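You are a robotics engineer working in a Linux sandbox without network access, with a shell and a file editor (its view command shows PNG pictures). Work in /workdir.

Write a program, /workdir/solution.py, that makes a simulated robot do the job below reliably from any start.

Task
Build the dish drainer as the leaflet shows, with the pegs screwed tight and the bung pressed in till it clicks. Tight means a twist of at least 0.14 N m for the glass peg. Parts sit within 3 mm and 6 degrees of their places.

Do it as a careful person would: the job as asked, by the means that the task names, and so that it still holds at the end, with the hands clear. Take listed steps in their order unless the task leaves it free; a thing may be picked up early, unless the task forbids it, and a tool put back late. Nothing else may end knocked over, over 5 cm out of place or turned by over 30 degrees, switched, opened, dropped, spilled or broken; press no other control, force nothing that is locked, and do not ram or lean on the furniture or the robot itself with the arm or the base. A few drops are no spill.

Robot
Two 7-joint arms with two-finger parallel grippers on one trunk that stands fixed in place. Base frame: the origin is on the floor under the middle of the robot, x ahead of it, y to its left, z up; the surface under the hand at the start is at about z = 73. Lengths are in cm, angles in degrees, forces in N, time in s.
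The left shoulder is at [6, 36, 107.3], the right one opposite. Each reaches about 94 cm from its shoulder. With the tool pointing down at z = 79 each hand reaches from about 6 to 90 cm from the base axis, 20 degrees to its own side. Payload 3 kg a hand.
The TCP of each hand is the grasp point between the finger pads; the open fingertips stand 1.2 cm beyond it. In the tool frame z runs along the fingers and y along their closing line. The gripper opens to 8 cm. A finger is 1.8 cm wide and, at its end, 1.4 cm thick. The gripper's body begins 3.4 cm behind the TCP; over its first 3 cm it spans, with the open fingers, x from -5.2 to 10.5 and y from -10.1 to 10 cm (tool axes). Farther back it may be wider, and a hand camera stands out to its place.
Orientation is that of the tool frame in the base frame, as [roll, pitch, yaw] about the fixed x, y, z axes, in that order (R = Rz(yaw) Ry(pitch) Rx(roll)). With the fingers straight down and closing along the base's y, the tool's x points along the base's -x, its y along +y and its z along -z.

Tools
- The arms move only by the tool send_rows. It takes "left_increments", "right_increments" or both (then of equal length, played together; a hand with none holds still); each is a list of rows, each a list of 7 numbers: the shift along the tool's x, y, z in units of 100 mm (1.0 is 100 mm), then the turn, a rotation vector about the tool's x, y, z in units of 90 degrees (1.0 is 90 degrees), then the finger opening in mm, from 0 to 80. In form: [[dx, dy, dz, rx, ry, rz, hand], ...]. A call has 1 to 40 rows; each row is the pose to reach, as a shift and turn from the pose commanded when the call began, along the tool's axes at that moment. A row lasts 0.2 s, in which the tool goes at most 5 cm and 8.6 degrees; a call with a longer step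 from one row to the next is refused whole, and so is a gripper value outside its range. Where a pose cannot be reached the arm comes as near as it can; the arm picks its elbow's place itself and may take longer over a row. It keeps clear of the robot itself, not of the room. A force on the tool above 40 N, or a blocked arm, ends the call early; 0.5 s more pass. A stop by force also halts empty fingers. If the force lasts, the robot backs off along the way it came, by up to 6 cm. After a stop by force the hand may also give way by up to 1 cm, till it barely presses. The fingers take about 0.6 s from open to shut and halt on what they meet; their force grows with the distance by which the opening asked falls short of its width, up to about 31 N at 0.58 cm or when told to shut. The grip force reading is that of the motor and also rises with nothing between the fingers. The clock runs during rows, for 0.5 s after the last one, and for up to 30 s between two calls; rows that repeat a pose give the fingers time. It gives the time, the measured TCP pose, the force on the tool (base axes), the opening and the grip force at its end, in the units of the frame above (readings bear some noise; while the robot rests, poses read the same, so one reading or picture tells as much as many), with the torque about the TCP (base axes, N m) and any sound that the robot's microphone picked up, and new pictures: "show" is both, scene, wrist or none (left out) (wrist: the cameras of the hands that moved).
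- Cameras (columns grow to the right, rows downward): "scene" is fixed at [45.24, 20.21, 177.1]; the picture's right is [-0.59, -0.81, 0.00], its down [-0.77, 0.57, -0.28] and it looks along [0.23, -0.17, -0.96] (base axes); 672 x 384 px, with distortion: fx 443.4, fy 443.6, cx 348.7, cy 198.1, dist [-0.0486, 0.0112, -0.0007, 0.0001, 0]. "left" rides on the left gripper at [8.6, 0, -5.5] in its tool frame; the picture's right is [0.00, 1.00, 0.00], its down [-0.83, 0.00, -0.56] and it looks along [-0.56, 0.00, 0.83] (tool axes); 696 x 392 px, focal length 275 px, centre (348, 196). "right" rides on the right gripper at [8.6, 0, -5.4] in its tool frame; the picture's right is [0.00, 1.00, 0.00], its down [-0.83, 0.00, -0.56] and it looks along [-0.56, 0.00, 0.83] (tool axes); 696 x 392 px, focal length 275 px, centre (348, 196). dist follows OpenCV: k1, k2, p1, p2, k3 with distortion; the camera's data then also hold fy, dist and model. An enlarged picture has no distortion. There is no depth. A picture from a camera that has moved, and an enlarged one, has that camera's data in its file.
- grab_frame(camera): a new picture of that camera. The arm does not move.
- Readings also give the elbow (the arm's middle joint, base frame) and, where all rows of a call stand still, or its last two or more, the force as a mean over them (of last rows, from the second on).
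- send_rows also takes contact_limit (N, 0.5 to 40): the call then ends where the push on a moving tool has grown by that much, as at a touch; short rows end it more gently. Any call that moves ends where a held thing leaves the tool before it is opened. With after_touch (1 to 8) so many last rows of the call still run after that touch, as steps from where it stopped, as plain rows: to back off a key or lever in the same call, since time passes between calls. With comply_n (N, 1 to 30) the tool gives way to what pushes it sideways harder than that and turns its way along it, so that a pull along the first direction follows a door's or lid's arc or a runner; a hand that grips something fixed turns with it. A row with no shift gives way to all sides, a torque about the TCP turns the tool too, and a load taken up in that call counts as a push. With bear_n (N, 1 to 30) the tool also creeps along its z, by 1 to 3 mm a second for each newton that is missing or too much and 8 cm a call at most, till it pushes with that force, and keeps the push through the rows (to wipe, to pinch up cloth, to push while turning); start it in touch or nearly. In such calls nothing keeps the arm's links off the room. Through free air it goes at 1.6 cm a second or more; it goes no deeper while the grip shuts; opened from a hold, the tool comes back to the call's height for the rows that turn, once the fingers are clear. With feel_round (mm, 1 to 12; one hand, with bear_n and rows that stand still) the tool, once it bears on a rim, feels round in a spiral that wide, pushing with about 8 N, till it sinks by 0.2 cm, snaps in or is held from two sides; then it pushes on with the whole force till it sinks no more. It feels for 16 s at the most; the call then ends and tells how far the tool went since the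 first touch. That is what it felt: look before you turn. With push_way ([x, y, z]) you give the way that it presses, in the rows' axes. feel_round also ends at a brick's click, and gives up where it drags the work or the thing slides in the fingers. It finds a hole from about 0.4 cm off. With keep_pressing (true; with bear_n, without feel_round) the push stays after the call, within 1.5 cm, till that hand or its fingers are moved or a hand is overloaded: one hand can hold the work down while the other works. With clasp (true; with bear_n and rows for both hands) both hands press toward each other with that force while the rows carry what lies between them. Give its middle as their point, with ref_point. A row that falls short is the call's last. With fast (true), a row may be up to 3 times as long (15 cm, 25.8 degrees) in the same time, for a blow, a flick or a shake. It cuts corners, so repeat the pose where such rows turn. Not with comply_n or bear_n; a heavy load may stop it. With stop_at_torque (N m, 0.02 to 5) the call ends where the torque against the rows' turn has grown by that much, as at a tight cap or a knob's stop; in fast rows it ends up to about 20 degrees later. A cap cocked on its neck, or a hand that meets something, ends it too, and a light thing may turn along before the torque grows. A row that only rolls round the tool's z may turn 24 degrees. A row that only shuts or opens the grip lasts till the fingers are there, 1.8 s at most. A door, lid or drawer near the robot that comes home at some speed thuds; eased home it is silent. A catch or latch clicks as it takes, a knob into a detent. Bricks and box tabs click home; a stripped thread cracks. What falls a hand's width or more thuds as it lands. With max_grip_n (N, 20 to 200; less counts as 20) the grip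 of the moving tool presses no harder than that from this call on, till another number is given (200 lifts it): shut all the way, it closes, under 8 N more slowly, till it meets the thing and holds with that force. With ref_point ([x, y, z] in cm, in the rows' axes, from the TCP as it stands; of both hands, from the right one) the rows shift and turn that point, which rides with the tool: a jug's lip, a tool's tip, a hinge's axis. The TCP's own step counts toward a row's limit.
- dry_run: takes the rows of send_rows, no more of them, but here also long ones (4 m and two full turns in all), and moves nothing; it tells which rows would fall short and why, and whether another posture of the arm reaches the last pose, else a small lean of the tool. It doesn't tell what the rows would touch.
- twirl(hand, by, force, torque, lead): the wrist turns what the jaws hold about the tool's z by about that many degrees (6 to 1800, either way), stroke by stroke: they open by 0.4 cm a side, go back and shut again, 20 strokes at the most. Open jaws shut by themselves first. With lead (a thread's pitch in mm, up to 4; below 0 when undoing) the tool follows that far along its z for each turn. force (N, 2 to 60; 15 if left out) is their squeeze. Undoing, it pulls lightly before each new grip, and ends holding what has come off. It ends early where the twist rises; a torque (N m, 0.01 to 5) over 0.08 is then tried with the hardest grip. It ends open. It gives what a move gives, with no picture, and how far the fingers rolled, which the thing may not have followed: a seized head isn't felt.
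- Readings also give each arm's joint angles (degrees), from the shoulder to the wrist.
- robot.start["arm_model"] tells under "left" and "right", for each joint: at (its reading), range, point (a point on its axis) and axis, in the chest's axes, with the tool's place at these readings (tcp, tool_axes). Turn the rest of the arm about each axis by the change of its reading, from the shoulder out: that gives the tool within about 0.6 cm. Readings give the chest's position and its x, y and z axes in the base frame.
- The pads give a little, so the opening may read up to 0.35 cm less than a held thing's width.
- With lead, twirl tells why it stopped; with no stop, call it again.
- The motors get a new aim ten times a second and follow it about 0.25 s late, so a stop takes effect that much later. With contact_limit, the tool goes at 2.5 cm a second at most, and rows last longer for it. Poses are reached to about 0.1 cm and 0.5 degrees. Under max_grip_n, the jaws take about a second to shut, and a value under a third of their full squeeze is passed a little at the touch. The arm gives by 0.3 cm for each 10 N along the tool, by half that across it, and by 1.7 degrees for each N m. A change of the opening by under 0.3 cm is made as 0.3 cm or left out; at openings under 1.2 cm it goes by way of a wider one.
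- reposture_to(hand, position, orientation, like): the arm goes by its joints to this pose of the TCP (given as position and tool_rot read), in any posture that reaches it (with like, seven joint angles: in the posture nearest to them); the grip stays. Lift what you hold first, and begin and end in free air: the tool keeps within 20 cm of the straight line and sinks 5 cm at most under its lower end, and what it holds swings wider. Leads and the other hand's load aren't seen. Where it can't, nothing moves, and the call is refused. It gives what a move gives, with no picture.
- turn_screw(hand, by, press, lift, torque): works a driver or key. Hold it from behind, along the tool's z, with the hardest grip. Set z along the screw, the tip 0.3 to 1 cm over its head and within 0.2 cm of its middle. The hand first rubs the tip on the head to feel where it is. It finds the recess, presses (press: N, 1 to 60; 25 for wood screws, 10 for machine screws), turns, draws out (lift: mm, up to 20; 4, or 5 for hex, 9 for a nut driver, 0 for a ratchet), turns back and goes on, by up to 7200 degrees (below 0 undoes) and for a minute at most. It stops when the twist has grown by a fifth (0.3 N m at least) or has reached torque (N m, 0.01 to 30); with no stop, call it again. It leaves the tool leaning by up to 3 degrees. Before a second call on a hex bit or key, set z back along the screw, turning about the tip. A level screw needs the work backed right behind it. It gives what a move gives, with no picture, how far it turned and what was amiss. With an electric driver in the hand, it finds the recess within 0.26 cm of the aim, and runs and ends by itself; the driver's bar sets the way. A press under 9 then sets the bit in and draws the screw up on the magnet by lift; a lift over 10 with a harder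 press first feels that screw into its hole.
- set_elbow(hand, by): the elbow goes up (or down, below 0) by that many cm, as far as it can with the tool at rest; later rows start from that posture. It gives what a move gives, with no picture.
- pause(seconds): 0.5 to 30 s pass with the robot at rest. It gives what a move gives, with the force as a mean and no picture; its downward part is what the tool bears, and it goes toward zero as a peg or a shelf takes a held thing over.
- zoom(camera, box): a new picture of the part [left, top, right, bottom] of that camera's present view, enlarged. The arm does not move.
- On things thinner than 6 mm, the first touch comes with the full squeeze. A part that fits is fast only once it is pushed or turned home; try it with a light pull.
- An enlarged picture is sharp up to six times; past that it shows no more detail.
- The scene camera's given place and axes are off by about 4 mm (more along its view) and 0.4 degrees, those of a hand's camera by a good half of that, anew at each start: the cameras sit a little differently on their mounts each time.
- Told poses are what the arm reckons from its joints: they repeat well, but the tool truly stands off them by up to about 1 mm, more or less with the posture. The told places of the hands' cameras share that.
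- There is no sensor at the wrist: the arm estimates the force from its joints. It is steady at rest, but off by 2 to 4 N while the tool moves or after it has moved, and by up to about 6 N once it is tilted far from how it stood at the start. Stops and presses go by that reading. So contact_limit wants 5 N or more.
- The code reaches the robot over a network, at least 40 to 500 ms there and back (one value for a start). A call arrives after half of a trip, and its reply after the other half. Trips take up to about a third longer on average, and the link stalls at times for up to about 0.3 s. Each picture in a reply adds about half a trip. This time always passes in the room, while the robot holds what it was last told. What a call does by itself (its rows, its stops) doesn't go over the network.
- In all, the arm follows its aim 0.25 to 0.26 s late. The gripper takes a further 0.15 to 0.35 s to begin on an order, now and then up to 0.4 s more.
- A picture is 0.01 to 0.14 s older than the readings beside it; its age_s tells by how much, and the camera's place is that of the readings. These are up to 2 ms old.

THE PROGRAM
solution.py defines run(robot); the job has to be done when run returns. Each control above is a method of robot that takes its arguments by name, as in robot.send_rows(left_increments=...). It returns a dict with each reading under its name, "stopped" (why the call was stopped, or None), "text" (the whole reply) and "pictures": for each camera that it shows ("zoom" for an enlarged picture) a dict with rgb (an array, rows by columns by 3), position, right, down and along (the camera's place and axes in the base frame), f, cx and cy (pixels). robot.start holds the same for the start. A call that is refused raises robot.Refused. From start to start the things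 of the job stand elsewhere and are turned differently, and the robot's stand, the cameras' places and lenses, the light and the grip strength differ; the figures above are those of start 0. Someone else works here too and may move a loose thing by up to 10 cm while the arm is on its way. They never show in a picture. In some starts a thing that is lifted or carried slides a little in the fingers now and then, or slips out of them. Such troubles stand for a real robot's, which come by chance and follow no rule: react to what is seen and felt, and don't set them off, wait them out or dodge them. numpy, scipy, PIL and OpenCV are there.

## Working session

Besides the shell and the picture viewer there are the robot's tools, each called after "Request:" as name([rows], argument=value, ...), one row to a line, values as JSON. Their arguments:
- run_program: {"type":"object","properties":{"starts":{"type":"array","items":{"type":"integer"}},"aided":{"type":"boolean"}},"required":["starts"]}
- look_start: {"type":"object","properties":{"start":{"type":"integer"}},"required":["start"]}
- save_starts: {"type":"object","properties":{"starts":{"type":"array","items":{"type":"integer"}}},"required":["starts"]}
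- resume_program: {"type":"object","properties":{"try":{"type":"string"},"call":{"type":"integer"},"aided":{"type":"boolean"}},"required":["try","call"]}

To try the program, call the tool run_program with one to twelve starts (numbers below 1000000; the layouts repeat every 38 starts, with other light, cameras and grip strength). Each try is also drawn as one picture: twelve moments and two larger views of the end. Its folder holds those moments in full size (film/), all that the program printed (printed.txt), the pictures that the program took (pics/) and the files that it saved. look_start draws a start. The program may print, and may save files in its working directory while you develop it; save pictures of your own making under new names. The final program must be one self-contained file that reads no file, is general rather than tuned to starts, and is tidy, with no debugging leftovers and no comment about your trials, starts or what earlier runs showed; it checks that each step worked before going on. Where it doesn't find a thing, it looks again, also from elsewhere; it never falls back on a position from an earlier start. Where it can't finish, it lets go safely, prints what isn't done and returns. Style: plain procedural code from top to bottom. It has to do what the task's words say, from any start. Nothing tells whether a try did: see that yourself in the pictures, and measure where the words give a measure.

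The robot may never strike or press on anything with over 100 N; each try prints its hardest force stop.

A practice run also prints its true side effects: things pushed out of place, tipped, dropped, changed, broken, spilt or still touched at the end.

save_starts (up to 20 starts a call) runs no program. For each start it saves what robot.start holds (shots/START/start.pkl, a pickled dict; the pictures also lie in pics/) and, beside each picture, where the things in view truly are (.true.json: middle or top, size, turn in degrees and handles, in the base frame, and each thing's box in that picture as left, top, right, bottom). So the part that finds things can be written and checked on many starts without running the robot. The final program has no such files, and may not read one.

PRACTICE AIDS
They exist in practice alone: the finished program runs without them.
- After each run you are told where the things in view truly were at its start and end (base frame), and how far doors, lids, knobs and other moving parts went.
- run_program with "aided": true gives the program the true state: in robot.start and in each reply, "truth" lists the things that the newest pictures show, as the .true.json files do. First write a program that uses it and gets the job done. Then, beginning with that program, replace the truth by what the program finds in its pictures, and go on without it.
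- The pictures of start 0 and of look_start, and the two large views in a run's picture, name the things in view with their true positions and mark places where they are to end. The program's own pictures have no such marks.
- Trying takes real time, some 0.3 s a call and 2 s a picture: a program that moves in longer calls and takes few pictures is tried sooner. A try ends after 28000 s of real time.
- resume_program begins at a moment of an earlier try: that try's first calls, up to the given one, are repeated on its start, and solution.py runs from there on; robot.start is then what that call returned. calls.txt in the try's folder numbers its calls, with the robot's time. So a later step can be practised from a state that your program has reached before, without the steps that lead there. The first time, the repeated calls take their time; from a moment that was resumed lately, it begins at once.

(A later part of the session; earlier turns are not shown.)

```bash
cd /workdir && cat src/70_fit.py src/80_run.py
```

```text
# ---------------------------------------------------------------- fitting

# how deep each part goes into its place, how far short of that it may seem to stay, and the push that ends it
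FITS = {"rail": (STUD_TOP - BOSS_TOP, 0.3, 12), "peg": (0.5, 0.3, 0), "hoop": (1.4, 0.35, 10),
        "bung": (0.8, 0.65, 27), "holder": (1.15, 0.45, 0), "divider": (8.6, 0.5, 0)}
THREAD, PITCH = 0.4, 0.1  # a peg's travel on its stud, in all and in one turn
TIGHT = 0.14  # in N m; more than this is asked of the wrist, whose twist is only an estimate


def base_moved(base):
    for part in S["parts"]:
        if part["fitted"]:
            part["pose"] = base @ inv(S["base"]) @ part["pose"]
    S["base"] = base


def seek_base(hand):
    """Looks for the base from above. Returns whether it was found."""
    for yaw, distance in ((0, 36), (40, 42), (-40, 42)):
        bring_in(hand, viewpoint(hand, S["base"][:3, 3], distance, yaw * side_of(hand), 8))
        base = find_base(snap(hand))
        if base is not None:
            base_moved(base)
            return True
    return False


def follow_base(view, hiding):
    """Corrects the base's pose from a view at close range. Returns whether it was where it was thought to be."""
    base, quality = fit(BASE, S["base"], [view], (0.1, 0.1, 0.02, 0, 0, 0.2), 0.45, None, silhouettes() + hiding)
    note("base q%.2f" % quality, as_six(inv(S["base"]) @ base), as_six(inv(S["board"]) @ base))  # dbg
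    if quality > 0.6:
        base_moved(base)
    return quality > 0.6


def socket(kind, view, hiding):
    """The base's pose as told by the edges right at the place for this kind of part, and how well they show."""
    hosts = [part for part in standing() if part["fitted"]
             and part["kind"] == {"peg": "rail", "hoop": "rail", "divider": "holder"}.get(kind)]
    rims = {"bung": [DRAIN_RIM], "holder": [FRAME_RIM]}.get(kind, []) + [
        (carry(inv(S["base"]) @ part["pose"], rim), way, material)
        for part in hosts for rim, way, material in KIT[part["kind"]]["rims"]]
    pivot = S["base"] @ shift(*np.vstack([rim for rim, _, _ in rims] or [UP]).mean(0))
    base, quality = fit({"pieces": [], "rims": rims}, S["base"], [view], (0.06, 0.06, 0, 0, 0, 0.1), 0.3, pivot,
                        silhouettes(*hosts) + hiding)
    note("socket q%.2f" % quality, as_six(inv(pivot) @ base @ inv(S["base"]) @ pivot))  # dbg
    return base if quality > 0.5 else S["base"], quality


def sight(hand, goal, height):
    """Hovers over the goal and looks at the held part and the base. Returns the tool pose that fits the part."""
    for sought in (False, True):
        part = S["held"][hand]
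        travel(hand, raised(S["base"] @ goal, height) @ inv(part["in_hand"]))
        if not holding(hand):
            return None
        view = snap(hand)
        if not check_grip(hand, view):
            return None
        hiding = pieces_of(dict(part, pose=view["tool"] @ part["in_hand"]))
        there = follow_base(view, hiding)
        base, quality = socket(part["kind"], view, hiding)
        if there or sought or quality > 0.8:
            return base @ goal @ inv(part["in_hand"])
        if not seek_base(hand) or not holding(hand):
            break
    return None


def line_up(hand, T):
    """Brings the held part, with the tool at T, as near to its place as the arm allows."""
    part = S["held"].get(hand)
    corners = carry(part["in_hand"], corners_of(part["kind"])) if part else np.zeros((1, 3))
    for _ in range(3):
        move(hand, T, step=1.0)
        if np.linalg.norm((carry(T, corners) - carry(tool(hand), corners))[:, :2], axis=1).max() < 0.08:
            break


def wiggle(hand, T, phase):
    """Bears lightly on the held part and stirs it about the place of T, so that it finds its way in."""
    here = shift(*(T - tool(hand))[:2, 3] / 2, 0) @ tool(hand)
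    poses = []
    for k in range(1, 25):
        radius, a = 0.28 * np.sin(np.pi * k / 24), k + phase
        twist = turn("z", 2.5 * radius * np.sin(1.7 * a))
        poses.append(shift(radius * np.cos(a), radius * np.sin(a), 0) @ here @ twist)
    send(hand, poses, bear_n=6, push_way=[float(x) for x in -tool(hand)[2, :3]])
    ease(hand)


def lower(hand, level):
    """Goes down a little past this level, or till the held part meets something."""
    way = tool(hand)[2, 3] - level + 0.4
    move(hand, raised(tool(hand), -way), step=0.15 if way < 5 else 0.25, contact_limit=7)


def corner_first(hand, T):
    """Dips a corner of the holder into the frame, slides it into the frame's corner, and lets the rest follow."""
    corner = shift(*carry(T @ S["held"][hand]["in_hand"], (0, 0, 0))) @ S["base"] @ shift(-4.2, 2.8, 0)
    corner[:3, 3] -= S["base"][:3, 3]
    tilt = nudge([0, 0, 0, -4, -3, 0])

    def held(inward, height, lean):
        return corner @ shift(inward, -inward, height) @ lean @ inv(corner) @ T

    depth = FITS["holder"][0]
    line_up(hand, held(0.35, depth + 0.3, tilt))
    lower(hand, held(0, depth - 0.35, tilt)[2, 3])
    height = tool(hand)[2, 3] - held(0, 0, tilt)[2, 3]
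    note("insert corner dipped %.2f" % (depth - height))  # dbg
    move(hand, held(-0.25, height + 0.03, tilt), step=0.15, contact_limit=10)
    lower(hand, held(0, 0.4, tilt)[2, 3])
    height = tool(hand)[2, 3] - held(0, 0, tilt)[2, 3]
    note("insert corner dipped %.2f" % (depth - height))  # dbg
    move(hand, held(-0.1, height + 0.1, UPRIGHT), step=0.2, contact_limit=10)


def insert(hand, goal):
    """Lowers the held part into its place, stirring it where it catches. Returns whether it went in."""
    kind = S["held"][hand]["kind"]
    depth, slack, force = FITS[kind]
    clicks = S["clicks"]
    for _ in range(3):
        T = sight(hand, goal, depth + 1.5)
        if T is None:
            return False

        def short():
            return tool(hand)[2, 3] - T[2, 3]

        if kind == "holder":
            corner_first(hand, T)
        else:
            line_up(hand, raised(T, depth + 0.3))
        for phase in range(4):
            if phase:
                wiggle(hand, T, 2 * phase)
                note("insert wiggled", "short %.2f" % short())  # dbg
            if short() > (slack if phase else 0) and (phase == 0 or kind in ("rail", "divider")):
                lower(hand, T[2, 3])
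            note("insert", kind, "short %.2f" % short(), "of", depth)  # dbg
            if force and (short() < slack or kind == "bung"):
                push(hand, force + 3 * phase * (kind == "bung"), max(short(), 0))
                note("insert pushed", "short %.2f" % short(), S["clicks"])  # dbg
            if not holding(hand):
                return False
            if S["clicks"] > clicks:
                return True
            if kind == "bung" and np.linalg.norm((tool(hand) - T)[:2, 3]) > 0.35:  # it has tipped between the pads
                note("TIPPED")  # dbg
                move(hand, raised(tool(hand), 2), step=0.5)
                return False
            if short() < slack or (kind == "bung" and phase == 2):
                return True
        move(hand, raised(T, depth + 1.5), step=0.8)
        if not holding(hand):
            return False
    return False


def press_home(hand, part):
    """Presses on the bung with the closed fingertips. Returns whether it clicked or went all the way down."""
    clicks, top = S["clicks"], carry(part["pose"], (0, 0, 2.2 + 1.15))
    tools = np.array([facing(top, yaw, lean) for yaw in range(-180, 180, 10) for lean in (0, -8, 8)])
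    free = room(hand, tools, hand_points(0), surroundings(part))
    T = tools[np.argmin(strain(hand, tools) + 10 * np.maximum(0.7 - free, 0) + 100 * (1 + tools[:, 2, 2]))]
    travel(hand, raised(T, 2.5), 0.0)
    for force in (31, 36):
        if S["clicks"] == clicks:
            line_up(hand, raised(T, 1.1))
            push(hand, force, 1.1)
    short = tool(hand)[2, 3] - T[2, 3]
    note("pressed home", "short %.2f" % short, S["clicks"] - clicks)  # dbg
    back_off(hand)
    return S["clicks"] > clicks or abs(short) < 0.18


def screw(hand):
    """Turns the peg between the fingers till its twist rises. Returns whether it is surely tight."""
    for _ in range(4):
        S["reply"] = S["robot"].twirl(hand=hand, by=1800, force=30, torque=1.5 * TIGHT, lead=10 * PITCH)
        told(hand, 0, "twirl", tool(hand))  # dbg
        why = S["reply"]["stopped"] or ""
        slip = re.search(r"at about ([\d.]+) N m", why)
        if "torque asked" in why or (slip and float(slip[1]) > 1.25 * TIGHT):
            return True
        if "nothing" in why:
            break
    return False


def screw_again(peg):
    """Grips a peg anew where it stands on its stud and turns it on. Returns whether it is tight."""
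    place = inv(S["base"]) @ peg["pose"]
    for _ in range(5):
        leg = route(peg, peg["pose"], surroundings(peg), False)
        if leg is None:
            break
        tight = take(peg, leg, 0) and screw(leg["hand"])
        if leg["hand"] in S["held"]:
            let_go(leg["hand"])
        peg["pose"] = S["base"] @ place
        if tight:
            return True
        seek_base(leg["hand"])
    return False


def as_seen(part, views, proud=0.0):
    """The pose of a part in its place as the views show it, sunk or leaning, and how well it shows."""
    kind, place = part["kind"], raised(part["pose"], proud)
    sunk = [carry(place, np.minimum(corners, (99, 99, FITS[kind][0]))) for corners, _ in KIT[kind]["pieces"]
            if kind in ("hoop", "divider") and corners[:, 2].min() < FITS[kind][0]]
    spread = (0.03, 0.03, 0.2, 1.5, 0.2, 0.3) if kind == "hoop" else (0.03, 0.03, 0.2, 0.5, 0.5, 0.5)
    pose, quality = fit(KIT[kind], place, views, spread, 0.8, place, in_front(views[0], part) + sunk)
    note("in place", kind, "q%.2f" % quality, as_six(inv(place) @ pose))  # dbg
    return pose, quality


def in_place(part, hand, proud=0.0):
    """Looks whether the part sits in its place: at once, and in doubt again from several sides."""
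    def sits(views):
        pose, quality = as_seen(part, views, proud)
        off = as_six(inv(part["pose"]) @ pose)
        return (quality > (0.4 if part["kind"] == "bung" else 0.5) and off[2] < proud + max(proud, 0.3)
                and np.hypot(*off[:2]) < 0.4 and np.linalg.norm(off[3:]) < 6)

    view = snap(hand)
    follow_base(view, [])
    if sits([view]):
        return True
    seek_base(hand)
    return sum(sits([view]) for view in look_around(centre_of(part), 24, 9, hand)) > 1


def install(kind, goal):
    """Fetches a part of this kind and fits it at the goal, a pose in the base's frame. Returns whether it sits."""
    parts = [part for part in S["parts"] if part["kind"] == kind and not part["fitted"]]
    for _ in range(8):
        got = fetch(parts, S["base"] @ goal)
        if got is None:
            return False
        hand, turned = got[0], inv(S["base"]) @ got[1]
        part, clicks = S["held"][hand], S["clicks"]
        if insert(hand, turned):
            tight = kind == "peg" and screw(hand)
            let_go(hand)
            part["pose"], part["fitted"] = S["base"] @ raised(turned, -THREAD * (kind == "peg")), True
            if tight or S["clicks"] > clicks:
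                if not follow_base(snap(hand), []):  # the twist may have shifted it
                    seek_base(hand)
                return True
            if in_place(part, hand, {"peg": 0.25, "bung": 0.6}.get(kind, 0)):
                if kind == "peg":
                    return screw_again(part)
                if kind != "bung" or press_home(hand, part):
                    return True
            part["pose"], part["fitted"] = None, False
        elif holding(hand):
            put_back(hand)
    return False


def straighten(hoop, pose):
    """Sets the fingers astride a leaning hoop and slowly pushes its top till it stands upright in its holes."""
    costs, tools = access("hoop", hoop["pose"], surroundings(hoop))
    h, g = np.unravel_index(np.argmin(costs + grips_of("hoop")[2]), costs.shape)
    hand, upright = HANDS[h], raised(tools[h, g], 0.2)
    aside = (pose @ inv(hoop["pose"]) @ upright - upright)[:3, 3] * (1, 1, 0)
    leaning = shift(*aside) @ upright
    bring_in(hand, raised(leaning, 4), 1.25)
    line_up(hand, raised(leaning, 1.6))
    if move(hand, leaning, step=0.3, contact_limit=6) or tool(hand)[2, 3] < leaning[2, 3] + 0.3:
        move(hand, shift(*-0.2 * unit(aside)) @ upright, step=0.1)
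        move(hand, upright, step=0.1)
    back_off(hand)


def hoops_upright():
    """Looks along the fitted hoops and straightens those that lean. Returns whether all stand upright."""
    hoops = [part for part in S["parts"] if part["kind"] == "hoop" and part["fitted"]]
    for attempt in range(5):
        target = np.mean([centre_of(hoop) for hoop in hoops], 0)
        views = [viewpoint(hand, target, 26, heading(S["base"][:3, 0]), 8) for hand in HANDS]
        h = np.argmin([strain(hand, T) + 2 * (hand == "right") for hand, T in zip(HANDS, views)])
        bring_in(HANDS[h], views[h], 8.0)
        view = snap(HANDS[h])
        follow_base(view, [])
        seen = [(hoop, *as_seen(hoop, [view])) for hoop in hoops]
        leaning = [(hoop, pose) for hoop, pose, quality in seen if quality > 0.5 and angle(pose[:3, 2], UP) > 1.9]
        if not leaning or attempt == 4:
            return not leaning
        for hoop, pose in leaning:
            straighten(hoop, pose)


def draw_nearer():
    """Pulls the base a little toward the robot if a stud lies too far off for an upright hand."""
    def out_of_reach(by):
        tops = [carry(S["base"], (STUD_X - by, y, RAIL_TOP + 7.7)) for y in STUD_Y]
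        return any(min(strain(hand, facing(top)) for hand in HANDS) > 1.2 for top in tops)

    by = next((by for by in np.arange(0, 4.6, 0.3) if not out_of_reach(by)), 4.6)
    if by:
        behind_rim = S["base"] @ facing((-7.4, 0, TRAY_FLOOR + 1.5))
        hand = min(HANDS, key=lambda h: strain(h, behind_rim))
        bring_in(hand, raised(behind_rim, 4), 5.0)
        move(hand, behind_rim, step=0.5, contact_limit=7)
        move(hand, tool(hand) @ shift(by + 0.7, 0, 0), step=0.4, contact_limit=20)
        move(hand, tool(hand) @ shift(-0.5, 0, 0))
        back_off(hand)
        base_moved(S["base"] @ shift(-by, 0, 0))
        seek_base(hand)


def get_ready():
    """Finds the base, learns how the cameras sit and notes where the parts lie. Returns whether that went well."""
    S["board"] = S["base"] = shift(70, 0, 74)  # the middle of the area that is searched
    S["parts"] = [{"kind": kind, "pose": None, "seen": None, "fitted": False, "sure": False}
                  for kind in KIT for _ in range(KIT[kind]["count"])]
    move("left", facing((53, 43, 103)))
    move("right", facing((54, -5, 110)))
    base = find_base(snap("right"))
    if base is not None:
        S["base"] = base
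    elif not seek_base("right"):
        return False
    S["board"], S["mapped"], bases = S["base"], True, []
    for hand in ("right", "left"):
        base, quality = learn_camera(hand)
        if quality < 0.9 and seek_base(hand):
            base, quality = learn_camera(hand)
        if quality < 0.6:
            return False
        bases.append(as_six(base) * (1, 1, 1, 0, 0, 1))
        S["board"] = S["base"] = nudge(np.mean(bases, 0))
        survey(hand, (1, 28 * side_of(hand), 0))
    for part in S["parts"]:
        part["sure"] = part["kind"] != "bung"
    return True


def leaflet_steps():
    """The leaflet's steps: each part's kind and its pose in the base's frame as it is put in."""
    middle = np.mean(STUD_Y)
    return ([("rail", shift(x, middle, BOSS_TOP) @ turn("z", 90)) for x in (STUD_X, -STUD_X)]
            + [("peg", shift(x, y, RAIL_TOP + THREAD)) for x in (STUD_X, -STUD_X) for y in STUD_Y]
            + [("hoop", shift(0, middle + y, RAIL_TOP - FITS["hoop"][0])) for y in HOOP_HOLES]
            + [("bung", shift(*DRAIN[:2], DRAIN[2] - FITS["bung"][0])), ("holder", shift(*FRAME, TRAY_FLOOR)),
               ("divider", shift(*FRAME, TRAY_FLOOR + 0.4) @ turn("z", 90))])


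def build(to_do):
    """Works the steps off the list. Returns what stopped it, or None."""
    if not get_ready():
        return "the base was not found"
    checkpoint("ready")  # dbg
    draw_nearer()
    while to_do:
        kind, goal = to_do[0]
        if not install(kind, goal):
            return f"the next {kind} could not be found or fitted"
        to_do.pop(0)
        if kind == "hoop":
            hoops_upright()
        note("STEP", 13 - len(to_do), kind); checkpoint("s%d" % (13 - len(to_do)))  # dbg
    return None if hoops_upright() else "a hoop still leans"


def clear_hands():
    for hand in HANDS:
        if holding(hand):
            put_back(hand)
        park(hand)


def run(robot):
    wake(robot)
    to_do = leaflet_steps()
    try:
        trouble = build(to_do)
    except Exception as error:  # be it a refused call or anything else, the hands have to let go safely
        note(traceback.format_exc())  # dbg
        trouble = repr(error)
    if trouble:
        print(f"Not finished: {trouble}. Still to fit: {', '.join(kind for kind, _ in to_do) or 'nothing'}.")
    else:
        print("The dish drainer is built.")
    clear_hands()
```

```bash
cd /workdir && ls runs/033_start760011/pics | tail -60 | tr '\n' ' '; echo; cat mont.py; cat src/30_motion.py
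```

```text
335_zoom.json 335_zoom.png 339_zoom.json 339_zoom.png 345_zoom.json 345_zoom.png 353_zoom.json 353_zoom.png 355_zoom.json 355_zoom.png 357_zoom.json 357_zoom.png 360_zoom.json 360_zoom.png 367_zoom.json 367_zoom.png 369_zoom.json 369_zoom.png 371_zoom.json 371_zoom.png 373_zoom.json 373_zoom.png 375_zoom.json 375_zoom.png 377_zoom.json 377_zoom.png 380_zoom.json 380_zoom.png 387_zoom.json 387_zoom.png 396_zoom.json 396_zoom.png 398_zoom.json 398_zoom.png 400_zoom.json 400_zoom.png 404_zoom.json 404_zoom.png 414_zoom.json 414_zoom.png 417_zoom.json 417_zoom.png 421_zoom.json 421_zoom.png 427_zoom.json 427_zoom.png 433_zoom.json 433_zoom.png 440_zoom.json 440_zoom.png 450_zoom.json 450_zoom.png 453_zoom.json 453_zoom.png 461_zoom.json 461_zoom.png 470_zoom.json 470_zoom.png 473_zoom.json 473_zoom.png 
import sys, numpy as np, cv2
def bright(im,g=0.6):
    im=im.astype(np.float32); m=np.percentile(im,99.5)
    return (np.clip(im/m,0,1)**g*255).astype(np.uint8)
def mont(files,out,cols=2,scale=1.0,g=0.7):
    ims=[cv2.imread(f) if isinstance(f,str) else f for f in files]
    ims=[bright(i,g) if g else i for i in ims]
    h=max(i.shape[0] for i in ims); w=max(i.shape[1] for i in ims)
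    rows=(len(ims)+cols-1)//cols
    M=np.zeros((rows*h,cols*w,3),np.uint8)
    for k,i in enumerate(ims):
        M[k//cols*h:k//cols*h+i.shape[0],k%cols*w:k%cols*w+i.shape[1]]=i
        if isinstance(files[k],str): cv2.putText(M,'/'.join(files[k].split('/')[-3:]).replace('pics/','').replace('.png',''),(k%cols*w+4,k//cols*h+14),0,0.45,(0,255,255),1)
    if scale!=1: M=cv2.resize(M,None,fx=scale,fy=scale,interpolation=cv2.INTER_AREA if scale<1 else cv2.INTER_CUBIC)
    cv2.imwrite(out,M)
if __name__=='__main__':
    mont(sys.argv[4:],sys.argv[1],int(sys.argv[2]),float(sys.argv[3]))


# ---------------------------------------------------------------- moving

UPPER_ARM, FOREARM, ELBOW_ROOM = 32.66, 39.28, 13
# where a hand waits: ahead of the robot, aside of the board's middle, above it
PARK = {"left": np.array([53, 48, 29]), "right": np.array([53, -43, 29])}


def side_of(hand):
    return 1 if hand == "left" else -1


def other(hand):
    return HANDS[hand == "left"]


def reading(hand, name):
    return np.array(S["reply"][hand + "_" + name])


def tool(hand):
    T = shift(*reading(hand, "position"))
    T[:3, :3] = Rotation.from_euler("xyz", reading(hand, "tool_rot"), degrees=True).as_matrix()
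    return T


def facing(position, yaw=0, lean=0):
    """A tool pose; with lean above 0 the fingers point away from the camera's side."""
    return shift(*position) @ turn("z", yaw) @ turn("y", -lean) @ DOWN


def raised(T, by):
    return shift(0, 0, by) @ T


def posture(hand, T):
    """The arm, elbow up, at tool poses T: the wrist from the shoulder, the forearm's direction, the wrist's
    bend, and its roll from the middle of its range."""
    z = T[..., :3, 2]
    flange = T[..., :3, 3] - 20.7 * z - S["shoulder"][hand]
    forearm = flange
    for _ in range(3):
        outward = unit(forearm - z * np.sum(forearm * z, -1, keepdims=True))
        wrist = flange - 8.8 * outward
        span = np.linalg.norm(wrist, axis=-1)
        dip = np.arccos(np.clip((span ** 2 + FOREARM ** 2 - UPPER_ARM ** 2) / (2 * span * FOREARM), -1, 1))
        slope = (np.arcsin(wrist[..., 2] / span) - dip - np.radians(12.1))[..., None]
        forearm = unit(wrist * (1, 1, 0)) * np.cos(slope) + UP * np.sin(slope)
    bend = np.degrees(np.arccos(np.clip(np.sum(forearm * z, -1), -1, 1)))
    bend *= np.sign(np.sum(outward * np.cross(np.cross(forearm, UP), z), -1))
    roll = np.degrees(np.arctan2(-np.sum(outward * T[..., :3, 1], -1), -np.sum(outward * T[..., :3, 0], -1)))
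    return wrist, forearm, bend, wrap(roll + 45 * side_of(hand))


def off_wall(y):
    return y - S["board"][1, 3] - WALL_Y


def elbow_at(hand, T):
    """At tool poses T: how far the elbow swings out, to the side from which the tool leans, and its y."""
    wrist = posture(hand, T)[0]
    span = np.linalg.norm(wrist, axis=-1)
    sideways = np.sum(T[..., :3, 2] * np.cross(UP, unit(wrist * (1, 1, 0))), -1)
    along = (span ** 2 + UPPER_ARM ** 2 - FOREARM ** 2) / (2 * span)
    swing = np.sqrt(np.maximum(UPPER_ARM ** 2 - along ** 2, 0)) * sideways
    return swing, S["shoulder"][hand][1] + (along * wrist[..., 1] - swing * wrist[..., 0]) / span


def strain(hand, T):
    """What it costs the arm to hold the tool at T; infinite where it can't."""
    wrist, _, bend, roll = posture(hand, T)
    span = np.linalg.norm(wrist, axis=-1)
    swing, elbow_y = elbow_at(hand, T)
    cost = (np.maximum(span - 68, 0) ** 2 / 3 + np.maximum(30 - bend, 0) / 8 + np.abs(swing) / 10
            + np.abs(roll - 45 * side_of(hand)) / 200 + np.maximum(np.abs(roll) - 125, 0) / 15)
    fine = (span < 71.2) & (span > 28) & (bend > 12) & (np.abs(roll) < 148) & (off_wall(elbow_y) > ELBOW_ROOM + 2)
    for back in (0, 20.7):  # it keeps off the other hand's waiting place
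        fine &= side_of(hand) * (T[..., 1, 3] - back * T[..., 1, 2] - S["board"][1, 3] - PARK[other(hand)][1]) > 22
    return np.where(fine, cost, np.inf)


def lean_and_yaw(hand, T):
    """Splits a tool pose into its lean, as a rotation vector, and its yaw within the wrist's range."""
    lean = unit(np.cross(-UP, T[:3, 2])) * angle(-UP, T[:3, 2])
    yaw = heading((inv(nudge(np.r_[0, 0, 0, lean])) @ T @ DOWN)[:3, 0])
    about = heading(T[:3, 3] - S["shoulder"][hand]) + posture(hand, T)[3] - 45 * side_of(hand)
    return np.r_[T[:3, 3], lean, about + wrap(yaw - about)]


def line(hand, start, end, step=4.0, swing=7.0):
    """Evenly spaced tool poses after `start`, up to `end`."""
    a, b = lean_and_yaw(hand, start), lean_and_yaw(hand, end)
    d = b - a
    n = int(max(np.linalg.norm(d[:3]) / step, (np.linalg.norm(d[3:6]) + abs(d[6])) / swing)) + 1
    return [nudge(x[:6]) @ turn("z", x[6]) @ DOWN for x in a + np.arange(1, n + 1)[:, None] * d / n]


def send(hand, poses, opening=None, **options):
    """Plays tool poses as rows. Returns whether the call ran to its end."""
    if opening is not None:
        S["opening"][hand] = opening
    start = tool(hand)
    while poses:
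        rows = [as_six(inv(start) @ T) for T in poses[:40]]
        rows = list(itertools.takewhile(lambda x: np.linalg.norm(x[3:]) < 160, rows))
        increments = [list(x / (10, 10, 10, 90, 90, 90)) + [10 * S["opening"][hand]] for x in rows]
        S["reply"] = S["robot"].send_rows(**{hand + "_increments": increments}, **options)
        S["clicks"] += "heard: snap" in S["reply"]["text"]
        start, poses = poses[len(rows) - 1], poses[len(rows):]
        told(hand, len(rows), options, start)  # dbg
        if S["reply"]["stopped"]:
            return False
    return True


def move(hand, T, opening=None, step=4.0, **options):
    return send(hand, line(hand, tool(hand), T, step), opening, **options)


def grip(hand, opening):
    send(hand, [tool(hand)], opening)
    return float(reading(hand, "width"))


def ease(hand):
    """Takes the weight off what the hand presses on."""
    if not S["reply"]["stopped"]:
        move(hand, raised(tool(hand), 0.04 * max(reading(hand, "contact_force")[2] - 2, 0)))


def push(hand, force, depth):
    """Goes straight down, by about that depth at the most, till it meets that force."""
    move(hand, raised(tool(hand), -depth - 0.05 * force - 0.2), step=0.08, contact_limit=force)
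    ease(hand)


def tuck(hand):
    """Raises an elbow that has wandered out to one side."""
    left, elbow = np.cross(UP, unit(posture(hand, tool(hand))[0] * (1, 1, 0))), reading(hand, "elbow")
    if abs((elbow - S["shoulder"][hand]) @ left) > (4 if off_wall(elbow[1]) > ELBOW_ROOM + 5 else 2):
        S["reply"] = S["robot"].set_elbow(hand=hand, by=20)
        told(hand, 0, "set_elbow", tool(hand))  # dbg


def sweep(hand, poses, opening, fast):
    """Plays the poses of a long way, in stretches so short that the elbow can't wander to the wall meanwhile."""
    while poses:
        tuck(hand)
        ahead = elbow_at(hand, np.array([tool(hand)] + poses))[1]
        ahead += min(reading(hand, "elbow")[1] - ahead[0], 0) - (1.6 if fast else 0.8) * np.arange(len(ahead))
        count = max(np.argmax(np.r_[off_wall(ahead[1:]) < ELBOW_ROOM, True]), 1)
        if not send(hand, poses[:count], opening, fast=fast):
            return False
        poses = poses[count:]
    return True
```

```bash
cd /workdir && cat src/60_handle.py
```

```text
# ---------------------------------------------------------------- taking and leaving

def in_front(view, part):
    """The pieces of other parts that are nearer to the camera than this one."""
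    distance = np.linalg.norm(centre_of(part) - eye(view)[:3, 3])
    return [piece for piece in silhouettes(part) if np.linalg.norm(piece.mean(0) - eye(view)[:3, 3]) < distance]


def holding(hand):
    """Whether the fingers are still as far apart as the part is wide; if not, the part counts as lost."""
    part = S["held"].get(hand)
    if part and reading(hand, "width") < max(part["width"] - 0.45, 0.15):
        note("LOST", part["kind"], S["reply"]["stopped"])  # dbg
        part.update(seen=tool(hand)[:3, 3] * (1, 1, 0) + UP * S["board"][2, 3], pose=None)
        del S["held"][hand]
    return hand in S["held"]


def back_off(hand, opening=None):
    """Draws the open fingers away from what they were round."""
    if opening is not None:
        grip(hand, opening)
    back = tool(hand) @ BACK
    send(hand, line(hand, tool(hand), back, 1.5) + line(hand, back, raised(back, 5)))


def take(part, leg, lift=3):
    """Looks at the part once more, grips it and lifts it. Returns whether the hand holds it."""
    hand, kind = leg["hand"], part["kind"]
    width, opening, deeper = leg["span"]
    if not bring_in(hand, raised(leg["take"] @ BACK, 5), opening):
        return False
    view = look(hand, np.vstack(pieces_of(part)), 2.0)
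    pivot = shift(*centre_of(part)) @ turn("z", heading(part["pose"][:3, 0]))
    spread = (0.5, 0.5, 0.02, 1.0 if kind == "hoop" else 0.2, 0.2, 3)
    pose, quality = fit(KIT[kind], part["pose"], [view], spread, 0.7, pivot, in_front(view, part))
    note("take", kind, hand, "q%.2f" % quality, as_six(inv(part["pose"]) @ pose), pose[:3, 3])  # dbg
    if quality < (0.35 if kind == "hoop" else 0.5):
        part["pose"] = None
        return False
    moved, T = apart(kind, pose, part["pose"]), pose @ inv(part["pose"]) @ leg["take"]
    part["pose"], part["seen"] = pose, carry(pose, middle_of(kind))
    if moved > 0.8:
        return False
    move(hand, T @ BACK)
    move(hand, T @ shift(0, 0, deeper), step=0.3 if deeper else 0.5, contact_limit=8)
    if deeper:
        ease(hand)
    miss = as_six(inv(T) @ tool(hand))
    if np.linalg.norm(miss[:3] - (0, 0, deeper / 2)) < 0.45 and -0.35 < grip(hand, 0) - width < 0.25:
        S["held"][hand] = part
        part.update(in_hand=inv(leg["grip"] @ nudge(miss * (1, 0, 1, 0, 1, 0))), home=T @ inv(leg["grip"]))
        part.update(width=width, opening=opening)
        move(hand, raised(tool(hand), lift), step=0.8)
        return holding(hand)
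    back_off(hand, opening)
    part["pose"] = None
    return False


def check_grip(hand, view):
    """Finds from the view how the part now lies between the fingers: as it was taken, or slid.

    Returns whether it shows that clearly enough to be fitted."""
    part = S["held"][hand]
    shape, pose = KIT[part["kind"]], view["tool"] @ part["in_hand"]
    roll, pitch = {"hoop": (2, 1), "peg": (0.2, 0.2)}.get(part["kind"], (0.3, 1))
    found, quality = fit(shape, pose, [view], (0.04, 0.02, 0.04, roll, 0.6 * pitch, 0.3), 0.3, view["tool"])
    note("in hand", part["kind"], "q%.2f" % quality, as_six(inv(view["tool"]) @ found @ inv(part["in_hand"])))  # dbg
    for drop in (0, 0.6, 1.2) if quality < 0.9 else ():
        start = pose if not drop else view["tool"] @ shift(*-drop * view["tool"][2, :3] * (1, 0, 1)) @ part["in_hand"]
        slid, better = fit(shape, start, [view], (0.1, 0.02, 0.2, roll, 3 * pitch, 0.3), 0.7, view["tool"])
        note("   slid?", "q%.2f" % better, as_six(inv(view["tool"]) @ slid @ inv(part["in_hand"]))) if better > quality + 0.03 else 0  # dbg
        if better > quality + 0.12:
            found, quality = slid, better - 0.1
    if quality > 0.35:
        part["in_hand"] = inv(view["tool"]) @ found
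    return quality > (0.2 if part["kind"] == "bung" else 0.4)


def let_go(hand):
    part = S["held"].pop(hand)
    part["pose"] = tool(hand) @ part["in_hand"]
    part["seen"] = centre_of(part)
    if part["kind"] == "hoop":  # it comes to rest between the fingers before they open wide
        send(hand, [tool(hand)] * 5, 0.95)
    back_off(hand, part["opening"])


def set_down(hand, target):
    """Stands the held part on the table, at this pose."""
    part = S["held"][hand]
    travel(hand, raised(target, 3) @ inv(part["in_hand"]))
    if holding(hand):
        part["sure"] = check_grip(hand, snap(hand)) and part["kind"] != "bung"
        T = target @ inv(part["in_hand"])
        if move(hand, raised(T, 0.6), step=0.5, contact_limit=8):
            move(hand, raised(T, -0.15), step=0.15, contact_limit=6)
    if holding(hand):
        let_go(hand)
        part["pose"] = target


def put_back(hand):
    """Sets the held part down on a free spot of the table if the hand reaches one, else where it came from."""
    part, heights = S["held"][hand], surroundings()
    places = [T @ twin for T in lay_bys(part, heights) for twin in twins_of(part["kind"])]
    tools = np.array([T @ inv(part["in_hand"]) for T in places + [part["home"]]])
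    costs = strain(hand, tools) + 20 * (1 + tools[:, 2, 2])
    costs[room(hand, tools, hand_points(part["opening"]), heights) < 0.1] = np.inf
    costs[-1] = 20
    set_down(hand, tools[np.argmin(costs)] @ part["in_hand"])


def drag(part):
    """Lays the fingertips on a part that is hemmed in and draws it to where it can be gripped, if there is a way."""
    kind, heights, options = part["kind"], surroundings(part), []
    points = carry(part["pose"], filling(kind))
    crest = points[points[:, 2] > points[:, 2].max() - 0.25]
    top = crest[np.argmin(np.linalg.norm(crest - crest.mean(0), axis=1))] + 1.2 * UP
    tools = np.array([facing(top, yaw, lean) for yaw in range(-180, 180, 15) for lean in (0, -20, 20)])
    bare = surroundings(part, grow=0)
    for way in circle(3.0, 0, 12):
        before, after = headroom(bare, points), min(headroom(bare, points + share * way) for share in (0.5, 1))
        if after > min(before, 0) - 0.2:
            effort = np.min(access(kind, shift(*way) @ part["pose"], heights)[0])
            for hand in HANDS:
                free = np.minimum(*[room(hand, T, hand_points(0), heights) for T in (tools, shift(*way) @ tools)])
                costs = strain(hand, tools) + 30 * (1 + tools[:, 2, 2]) + np.where(free < 0.2, np.inf, 0)
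                options.append((effort + costs.min(), hand, tools[costs.argmin()], way))
    cost, hand, T, way = min(options, key=lambda option: option[0], default=(np.inf,) * 4)
    note("drag", kind, cost, hand, way)  # dbg
    if cost < np.inf:
        T = shift(*-0.2 * way) @ T
        bring_in(hand, raised(T, 4), 0.0)
        move(hand, raised(T, 0.8))
        lower(hand, T[2, 3] - 0.3)
        send(hand, line(hand, tool(hand), shift(*way) @ tool(hand), 0.25), bear_n=5)
        back_off(hand)
        part.update(seen=centre_of(part) + way / 2, sure=False)
    return cost < np.inf


def bring(part, pose):
    """Fetches the part and sets it down at this pose. Returns whether it was let go there."""
    got = fetch([part], pose)
    if got:
        set_down(*got)
    return bool(got) and part["pose"] is not None


def hang_up(hoop, goal):
    """Lays the bar of a hoop that can't go straight to its holes across the holder's rim, where it swings upright.

    Returns whether there was a way to try that."""
    if hoop["kind"] != "hoop" or goal[2, 2] < 0.999:
        return False
    holder = next(part for part in S["parts"] if part["kind"] == "holder")
    heights = surroundings(holder, grow=45)
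    spots = [S["board"] @ shift(-25, y, -BOARD_THICKNESS) @ turn("z", 90) for y in (0, 12, -12)]
    taken = [T for T in spots if holder["pose"] is not None and apart("holder", holder["pose"], T) < 0.5]
    spot = min(taken or spots, key=lambda T: round(float(level_at(heights, T[:3, 3]))))

    def on_rim(tilt):
        return spot @ shift(0, 0, 9.25) @ turn("z", 90) @ turn("x", tilt) @ shift(0, 0, -8.23)

    poses = [on_rim(way * np.clip(angle(hoop["pose"][:3, 2], UP), 5, 100)) for way in (1, -1)]
    costs = [(route(hoop, T, surroundings(hoop)) or {"cost": np.inf})["cost"] for T in poses]
    if min(costs) == np.inf:
        return False
    if not taken and not bring(holder, spot):
        return False
    if bring(hoop, poses[np.argmin(costs)]):
        S["reply"] = S["robot"].pause(seconds=30)  # till it has stopped swinging
        S["calls"] += 1  # dbg
        hoop.update(pose=on_rim(0), seen=carry(on_rim(0), middle_of("hoop")), sure=True)
    return True


def clear_way(part):
    """Moves aside the loose part that most hinders the hand at this one. Returns whether there was one."""
    def effort(*gone):
        return np.min(access(part["kind"], part["pose"], surroundings(part, *gone))[0] + grips_of(part["kind"])[2])

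    def distance(neighbour):
        return np.linalg.norm(centre_of(neighbour) - centre_of(part))

    loose = [p for p in standing(part) if not p["fitted"] and p["kind"] not in SLOTS and distance(p) < 16]
    if effort() < np.inf or effort(*loose) == np.inf:
        return False
    for neighbour in sorted(loose, key=lambda p: (effort(p), distance(p))):
        leg = route(neighbour, None, surroundings(neighbour))
        note("clear way", neighbour["kind"], centre_of(neighbour), leg is not None)  # dbg
        if leg:
            if take(neighbour, leg):
                set_down(leg["hand"], leg["leave"] @ inv(leg["grip"]))
            return True
    return False


def in_the_way(part):
    """Whether the part lies on the base or in front of it."""
    x, y, _ = carry(inv(S["base"]), centre_of(part))
    return x < 12 and abs(y) < 19


def astray(part):
    return in_the_way(part) or (part["kind"] == "hoop" and part["pose"][2, 2] < 0.99)


def threaded(part):
    """Whether this is a hoop that passes under another one, which would come along with it."""
    bars = [np.minimum(piece, (999, 999, piece[:, 2].min()))
            for hoop in standing(part) if hoop["kind"] == "hoop" for piece in pieces_of(hoop)]
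    return part["kind"] == "hoop" and headroom(relief(bars), carry(part["pose"], filling("hoop"))) < -1.5


def fetch(parts, goal):
    """Gets one of these like parts into a hand that can bring it to the goal.

    Returns the hand and the part's pose to be, or None."""
    missing = set()
    for _ in range(14):
        for k, part in enumerate(parts):
            if part["pose"] is not None and not part["sure"]:
                inspect(part)
            if part["pose"] is None and k not in missing and not locate(part):
                missing.add(k)
        loose = [part for part in parts if part["pose"] is not None and not threaded(part)]
        loose.sort(key=lambda p: (not astray(p), (route(p, goal, surroundings(p), False) or {"cost": 99})["cost"]))
        for part in loose:
            leg = route(part, goal, surroundings(part))
            if leg or (astray(part) and hang_up(part, goal)) or (in_the_way(part) and drag(part)):
                break
        else:
            if not any(clear_way(part) or hang_up(part, goal) or drag(part) for part in loose):
                return None
        if leg: note("leg", part["kind"], leg["hand"], "%.1f" % leg["cost"], leg["last"], lean_and_yaw(leg["hand"], leg["take"]), lean_and_yaw(leg["hand"], leg["leave"]))  # dbg
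        if leg and take(part, leg):
            if not leg["last"]:
                set_down(leg["hand"], leg["leave"] @ inv(leg["grip"]))
            elif reading(leg["hand"], "width") > part["width"] + 0.08:  # it sits askew between the pads
                note("ASKEW", part["kind"])  # dbg
                put_back(leg["hand"])
            else:
                return leg["hand"], leg["leave"] @ inv(leg["grip"])
    return None
```

```bash
cd /workdir && P=runs/033_start760011/pics; python3 mont.py v/a.png 3 0.62 $P/360_zoom.png $P/367_zoom.png $P/375_zoom.png $P/377_zoom.png $P/380_zoom.png $P/387_zoom.png $P/396_zoom.png $P/398_zoom.png $P/400_zoom.png $P/404_zoom.png $P/414_zoom.png $P/417_zoom.png; sed -n 300,345p runs/033_start760011/calls.txt | tr '\n' ';'; ls $P | grep png | tr '\n' ' '
```

```text
300 897.0 s zoom;301 923.7 s send_rows;302 924.5 s send_rows;303 924.6 s zoom;304 925.7 s send_rows;305 927.8 s send_rows;306 929.0 s send_rows;307 930.4 s send_rows;308 933.2 s send_rows;309 933.4 s zoom;310 935.1 s send_rows;311 937.0 s send_rows;312 938.2 s send_rows;313 939.6 s send_rows;314 941.4 s send_rows;315 942.6 s send_rows;316 944.7 s send_rows;317 944.8 s zoom;318 946.9 s send_rows;319 947.0 s zoom;320 948.7 s send_rows;321 948.8 s zoom;322 968.1 s send_rows;323 971.5 s send_rows;324 971.7 s zoom;325 974.7 s send_rows;326 976.0 s send_rows;327 977.1 s send_rows;328 978.6 s send_rows;329 980.6 s send_rows;330 980.8 s zoom;331 982.9 s send_rows;332 983.0 s zoom;333 984.7 s send_rows;334 984.8 s zoom;335 995.4 s send_rows;336 995.6 s zoom;337 997.7 s send_rows;338 997.8 s zoom;339 999.6 s send_rows;340 999.7 s zoom;341 1020.5 s send_rows;342 1023.1 s send_rows;343 1023.2 s zoom;344 1024.4 s send_rows;345 1026.4 s send_rows;000_left.png 000_right.png 000_scene.png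 003_zoom.png 007_zoom.png 009_zoom.png 010_zoom.png 011_zoom.png 014_zoom.png 016_zoom.png 020_zoom.png 022_zoom.png 026_zoom.png 031_zoom.png 035_zoom.png 036_zoom.png 037_zoom.png 039_zoom.png 041_zoom.png 044_zoom.png 046_zoom.png 048_zoom.png 052_zoom.png 059_zoom.png 070_zoom.png 079_zoom.png 088_zoom.png 092_zoom.png 099_zoom.png 107_zoom.png 114_zoom.png 125_zoom.png 128_zoom.png 135_zoom.png 146_zoom.png 148_zoom.png 154_zoom.png 163_zoom.png 171_zoom.png 180_zoom.png 185_zoom.png 191_zoom.png 201_zoom.png 203_zoom.png 209_zoom.png 217_zoom.png 224_zoom.png 233_zoom.png 237_zoom.png 243_zoom.png 252_zoom.png 255_zoom.png 257_zoom.png 263_zoom.png 270_zoom.png 272_zoom.png 274_zoom.png 280_zoom.png 288_zoom.png 290_zoom.png 292_zoom.png 298_zoom.png 306_zoom.png 308_zoom.png 310_zoom.png 317_zoom.png 324_zoom.png 326_zoom.png 329_zoom.png 332_zoom.png 335_zoom.png 339_zoom.png 345_zoom.png 353_zoom.png 355_zoom.png 357_zoom.png 360_zoom.png 367_zoom.png 369_zoom.png 371_zoom.png 373_zoom.png 375_zoom.png 377_zoom.png 380_zoom.png 387_zoom.png 396_zoom.png 398_zoom.png 400_zoom.png 404_zoom.png 414_zoom.png 417_zoom.png 421_zoom.png 427_zoom.png 433_zoom.png 440_zoom.png 450_zoom.png 453_zoom.png 461_zoom.png 470_zoom.png 473_zoom.png 
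```

View /workdir/v/a.png

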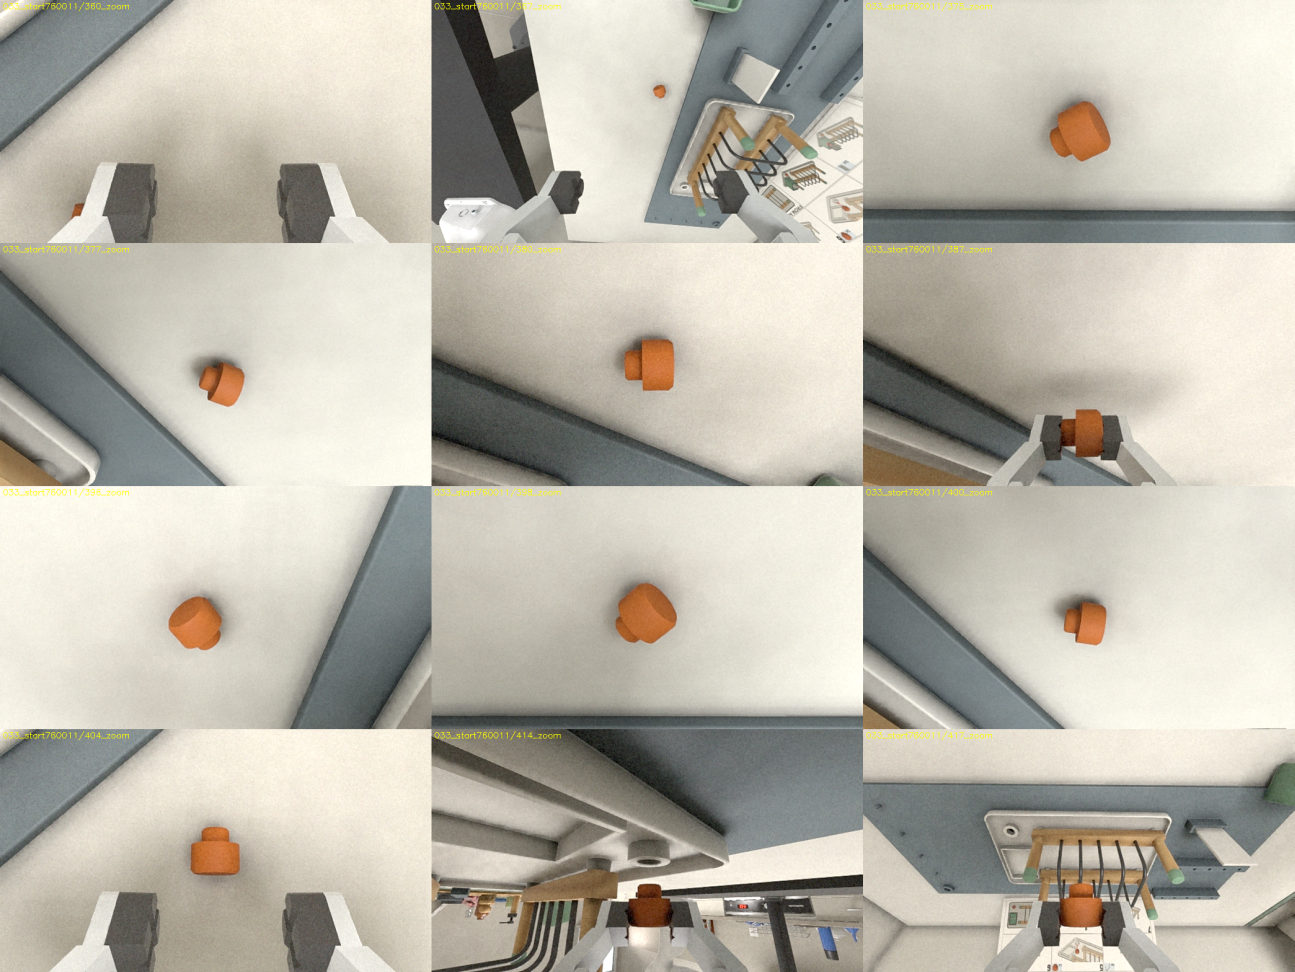

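```bash
cd /workdir && P=runs/033_start760011/pics; python3 mont.py v/a.png 2 0.9 $P/421_zoom.png $P/427_zoom.png $P/433_zoom.png $P/450_zoom.png $P/453_zoom.png $P/470_zoom.png; sed -n 374,392p runs/033_start760011/calls.txt | tr '\n' ';'
```

```text
374 1084.6 s send_rows;375 1084.8 s zoom;376 1086.0 s set_elbow;377 1092.2 s send_rows;378 1092.3 s zoom;379 1096.2 s send_rows;380 1099.0 s send_rows;381 1100.2 s send_rows;382 1100.4 s zoom;383 1101.5 s send_rows;384 1103.8 s send_rows;385 1109.1 s send_rows;386 1110.1 s send_rows;387 1111.5 s send_rows;388 1111.6 s zoom;389 1115.6 s send_rows;390 1117.0 s send_rows;391 1118.6 s send_rows;392 1119.5 s send_rows;
```

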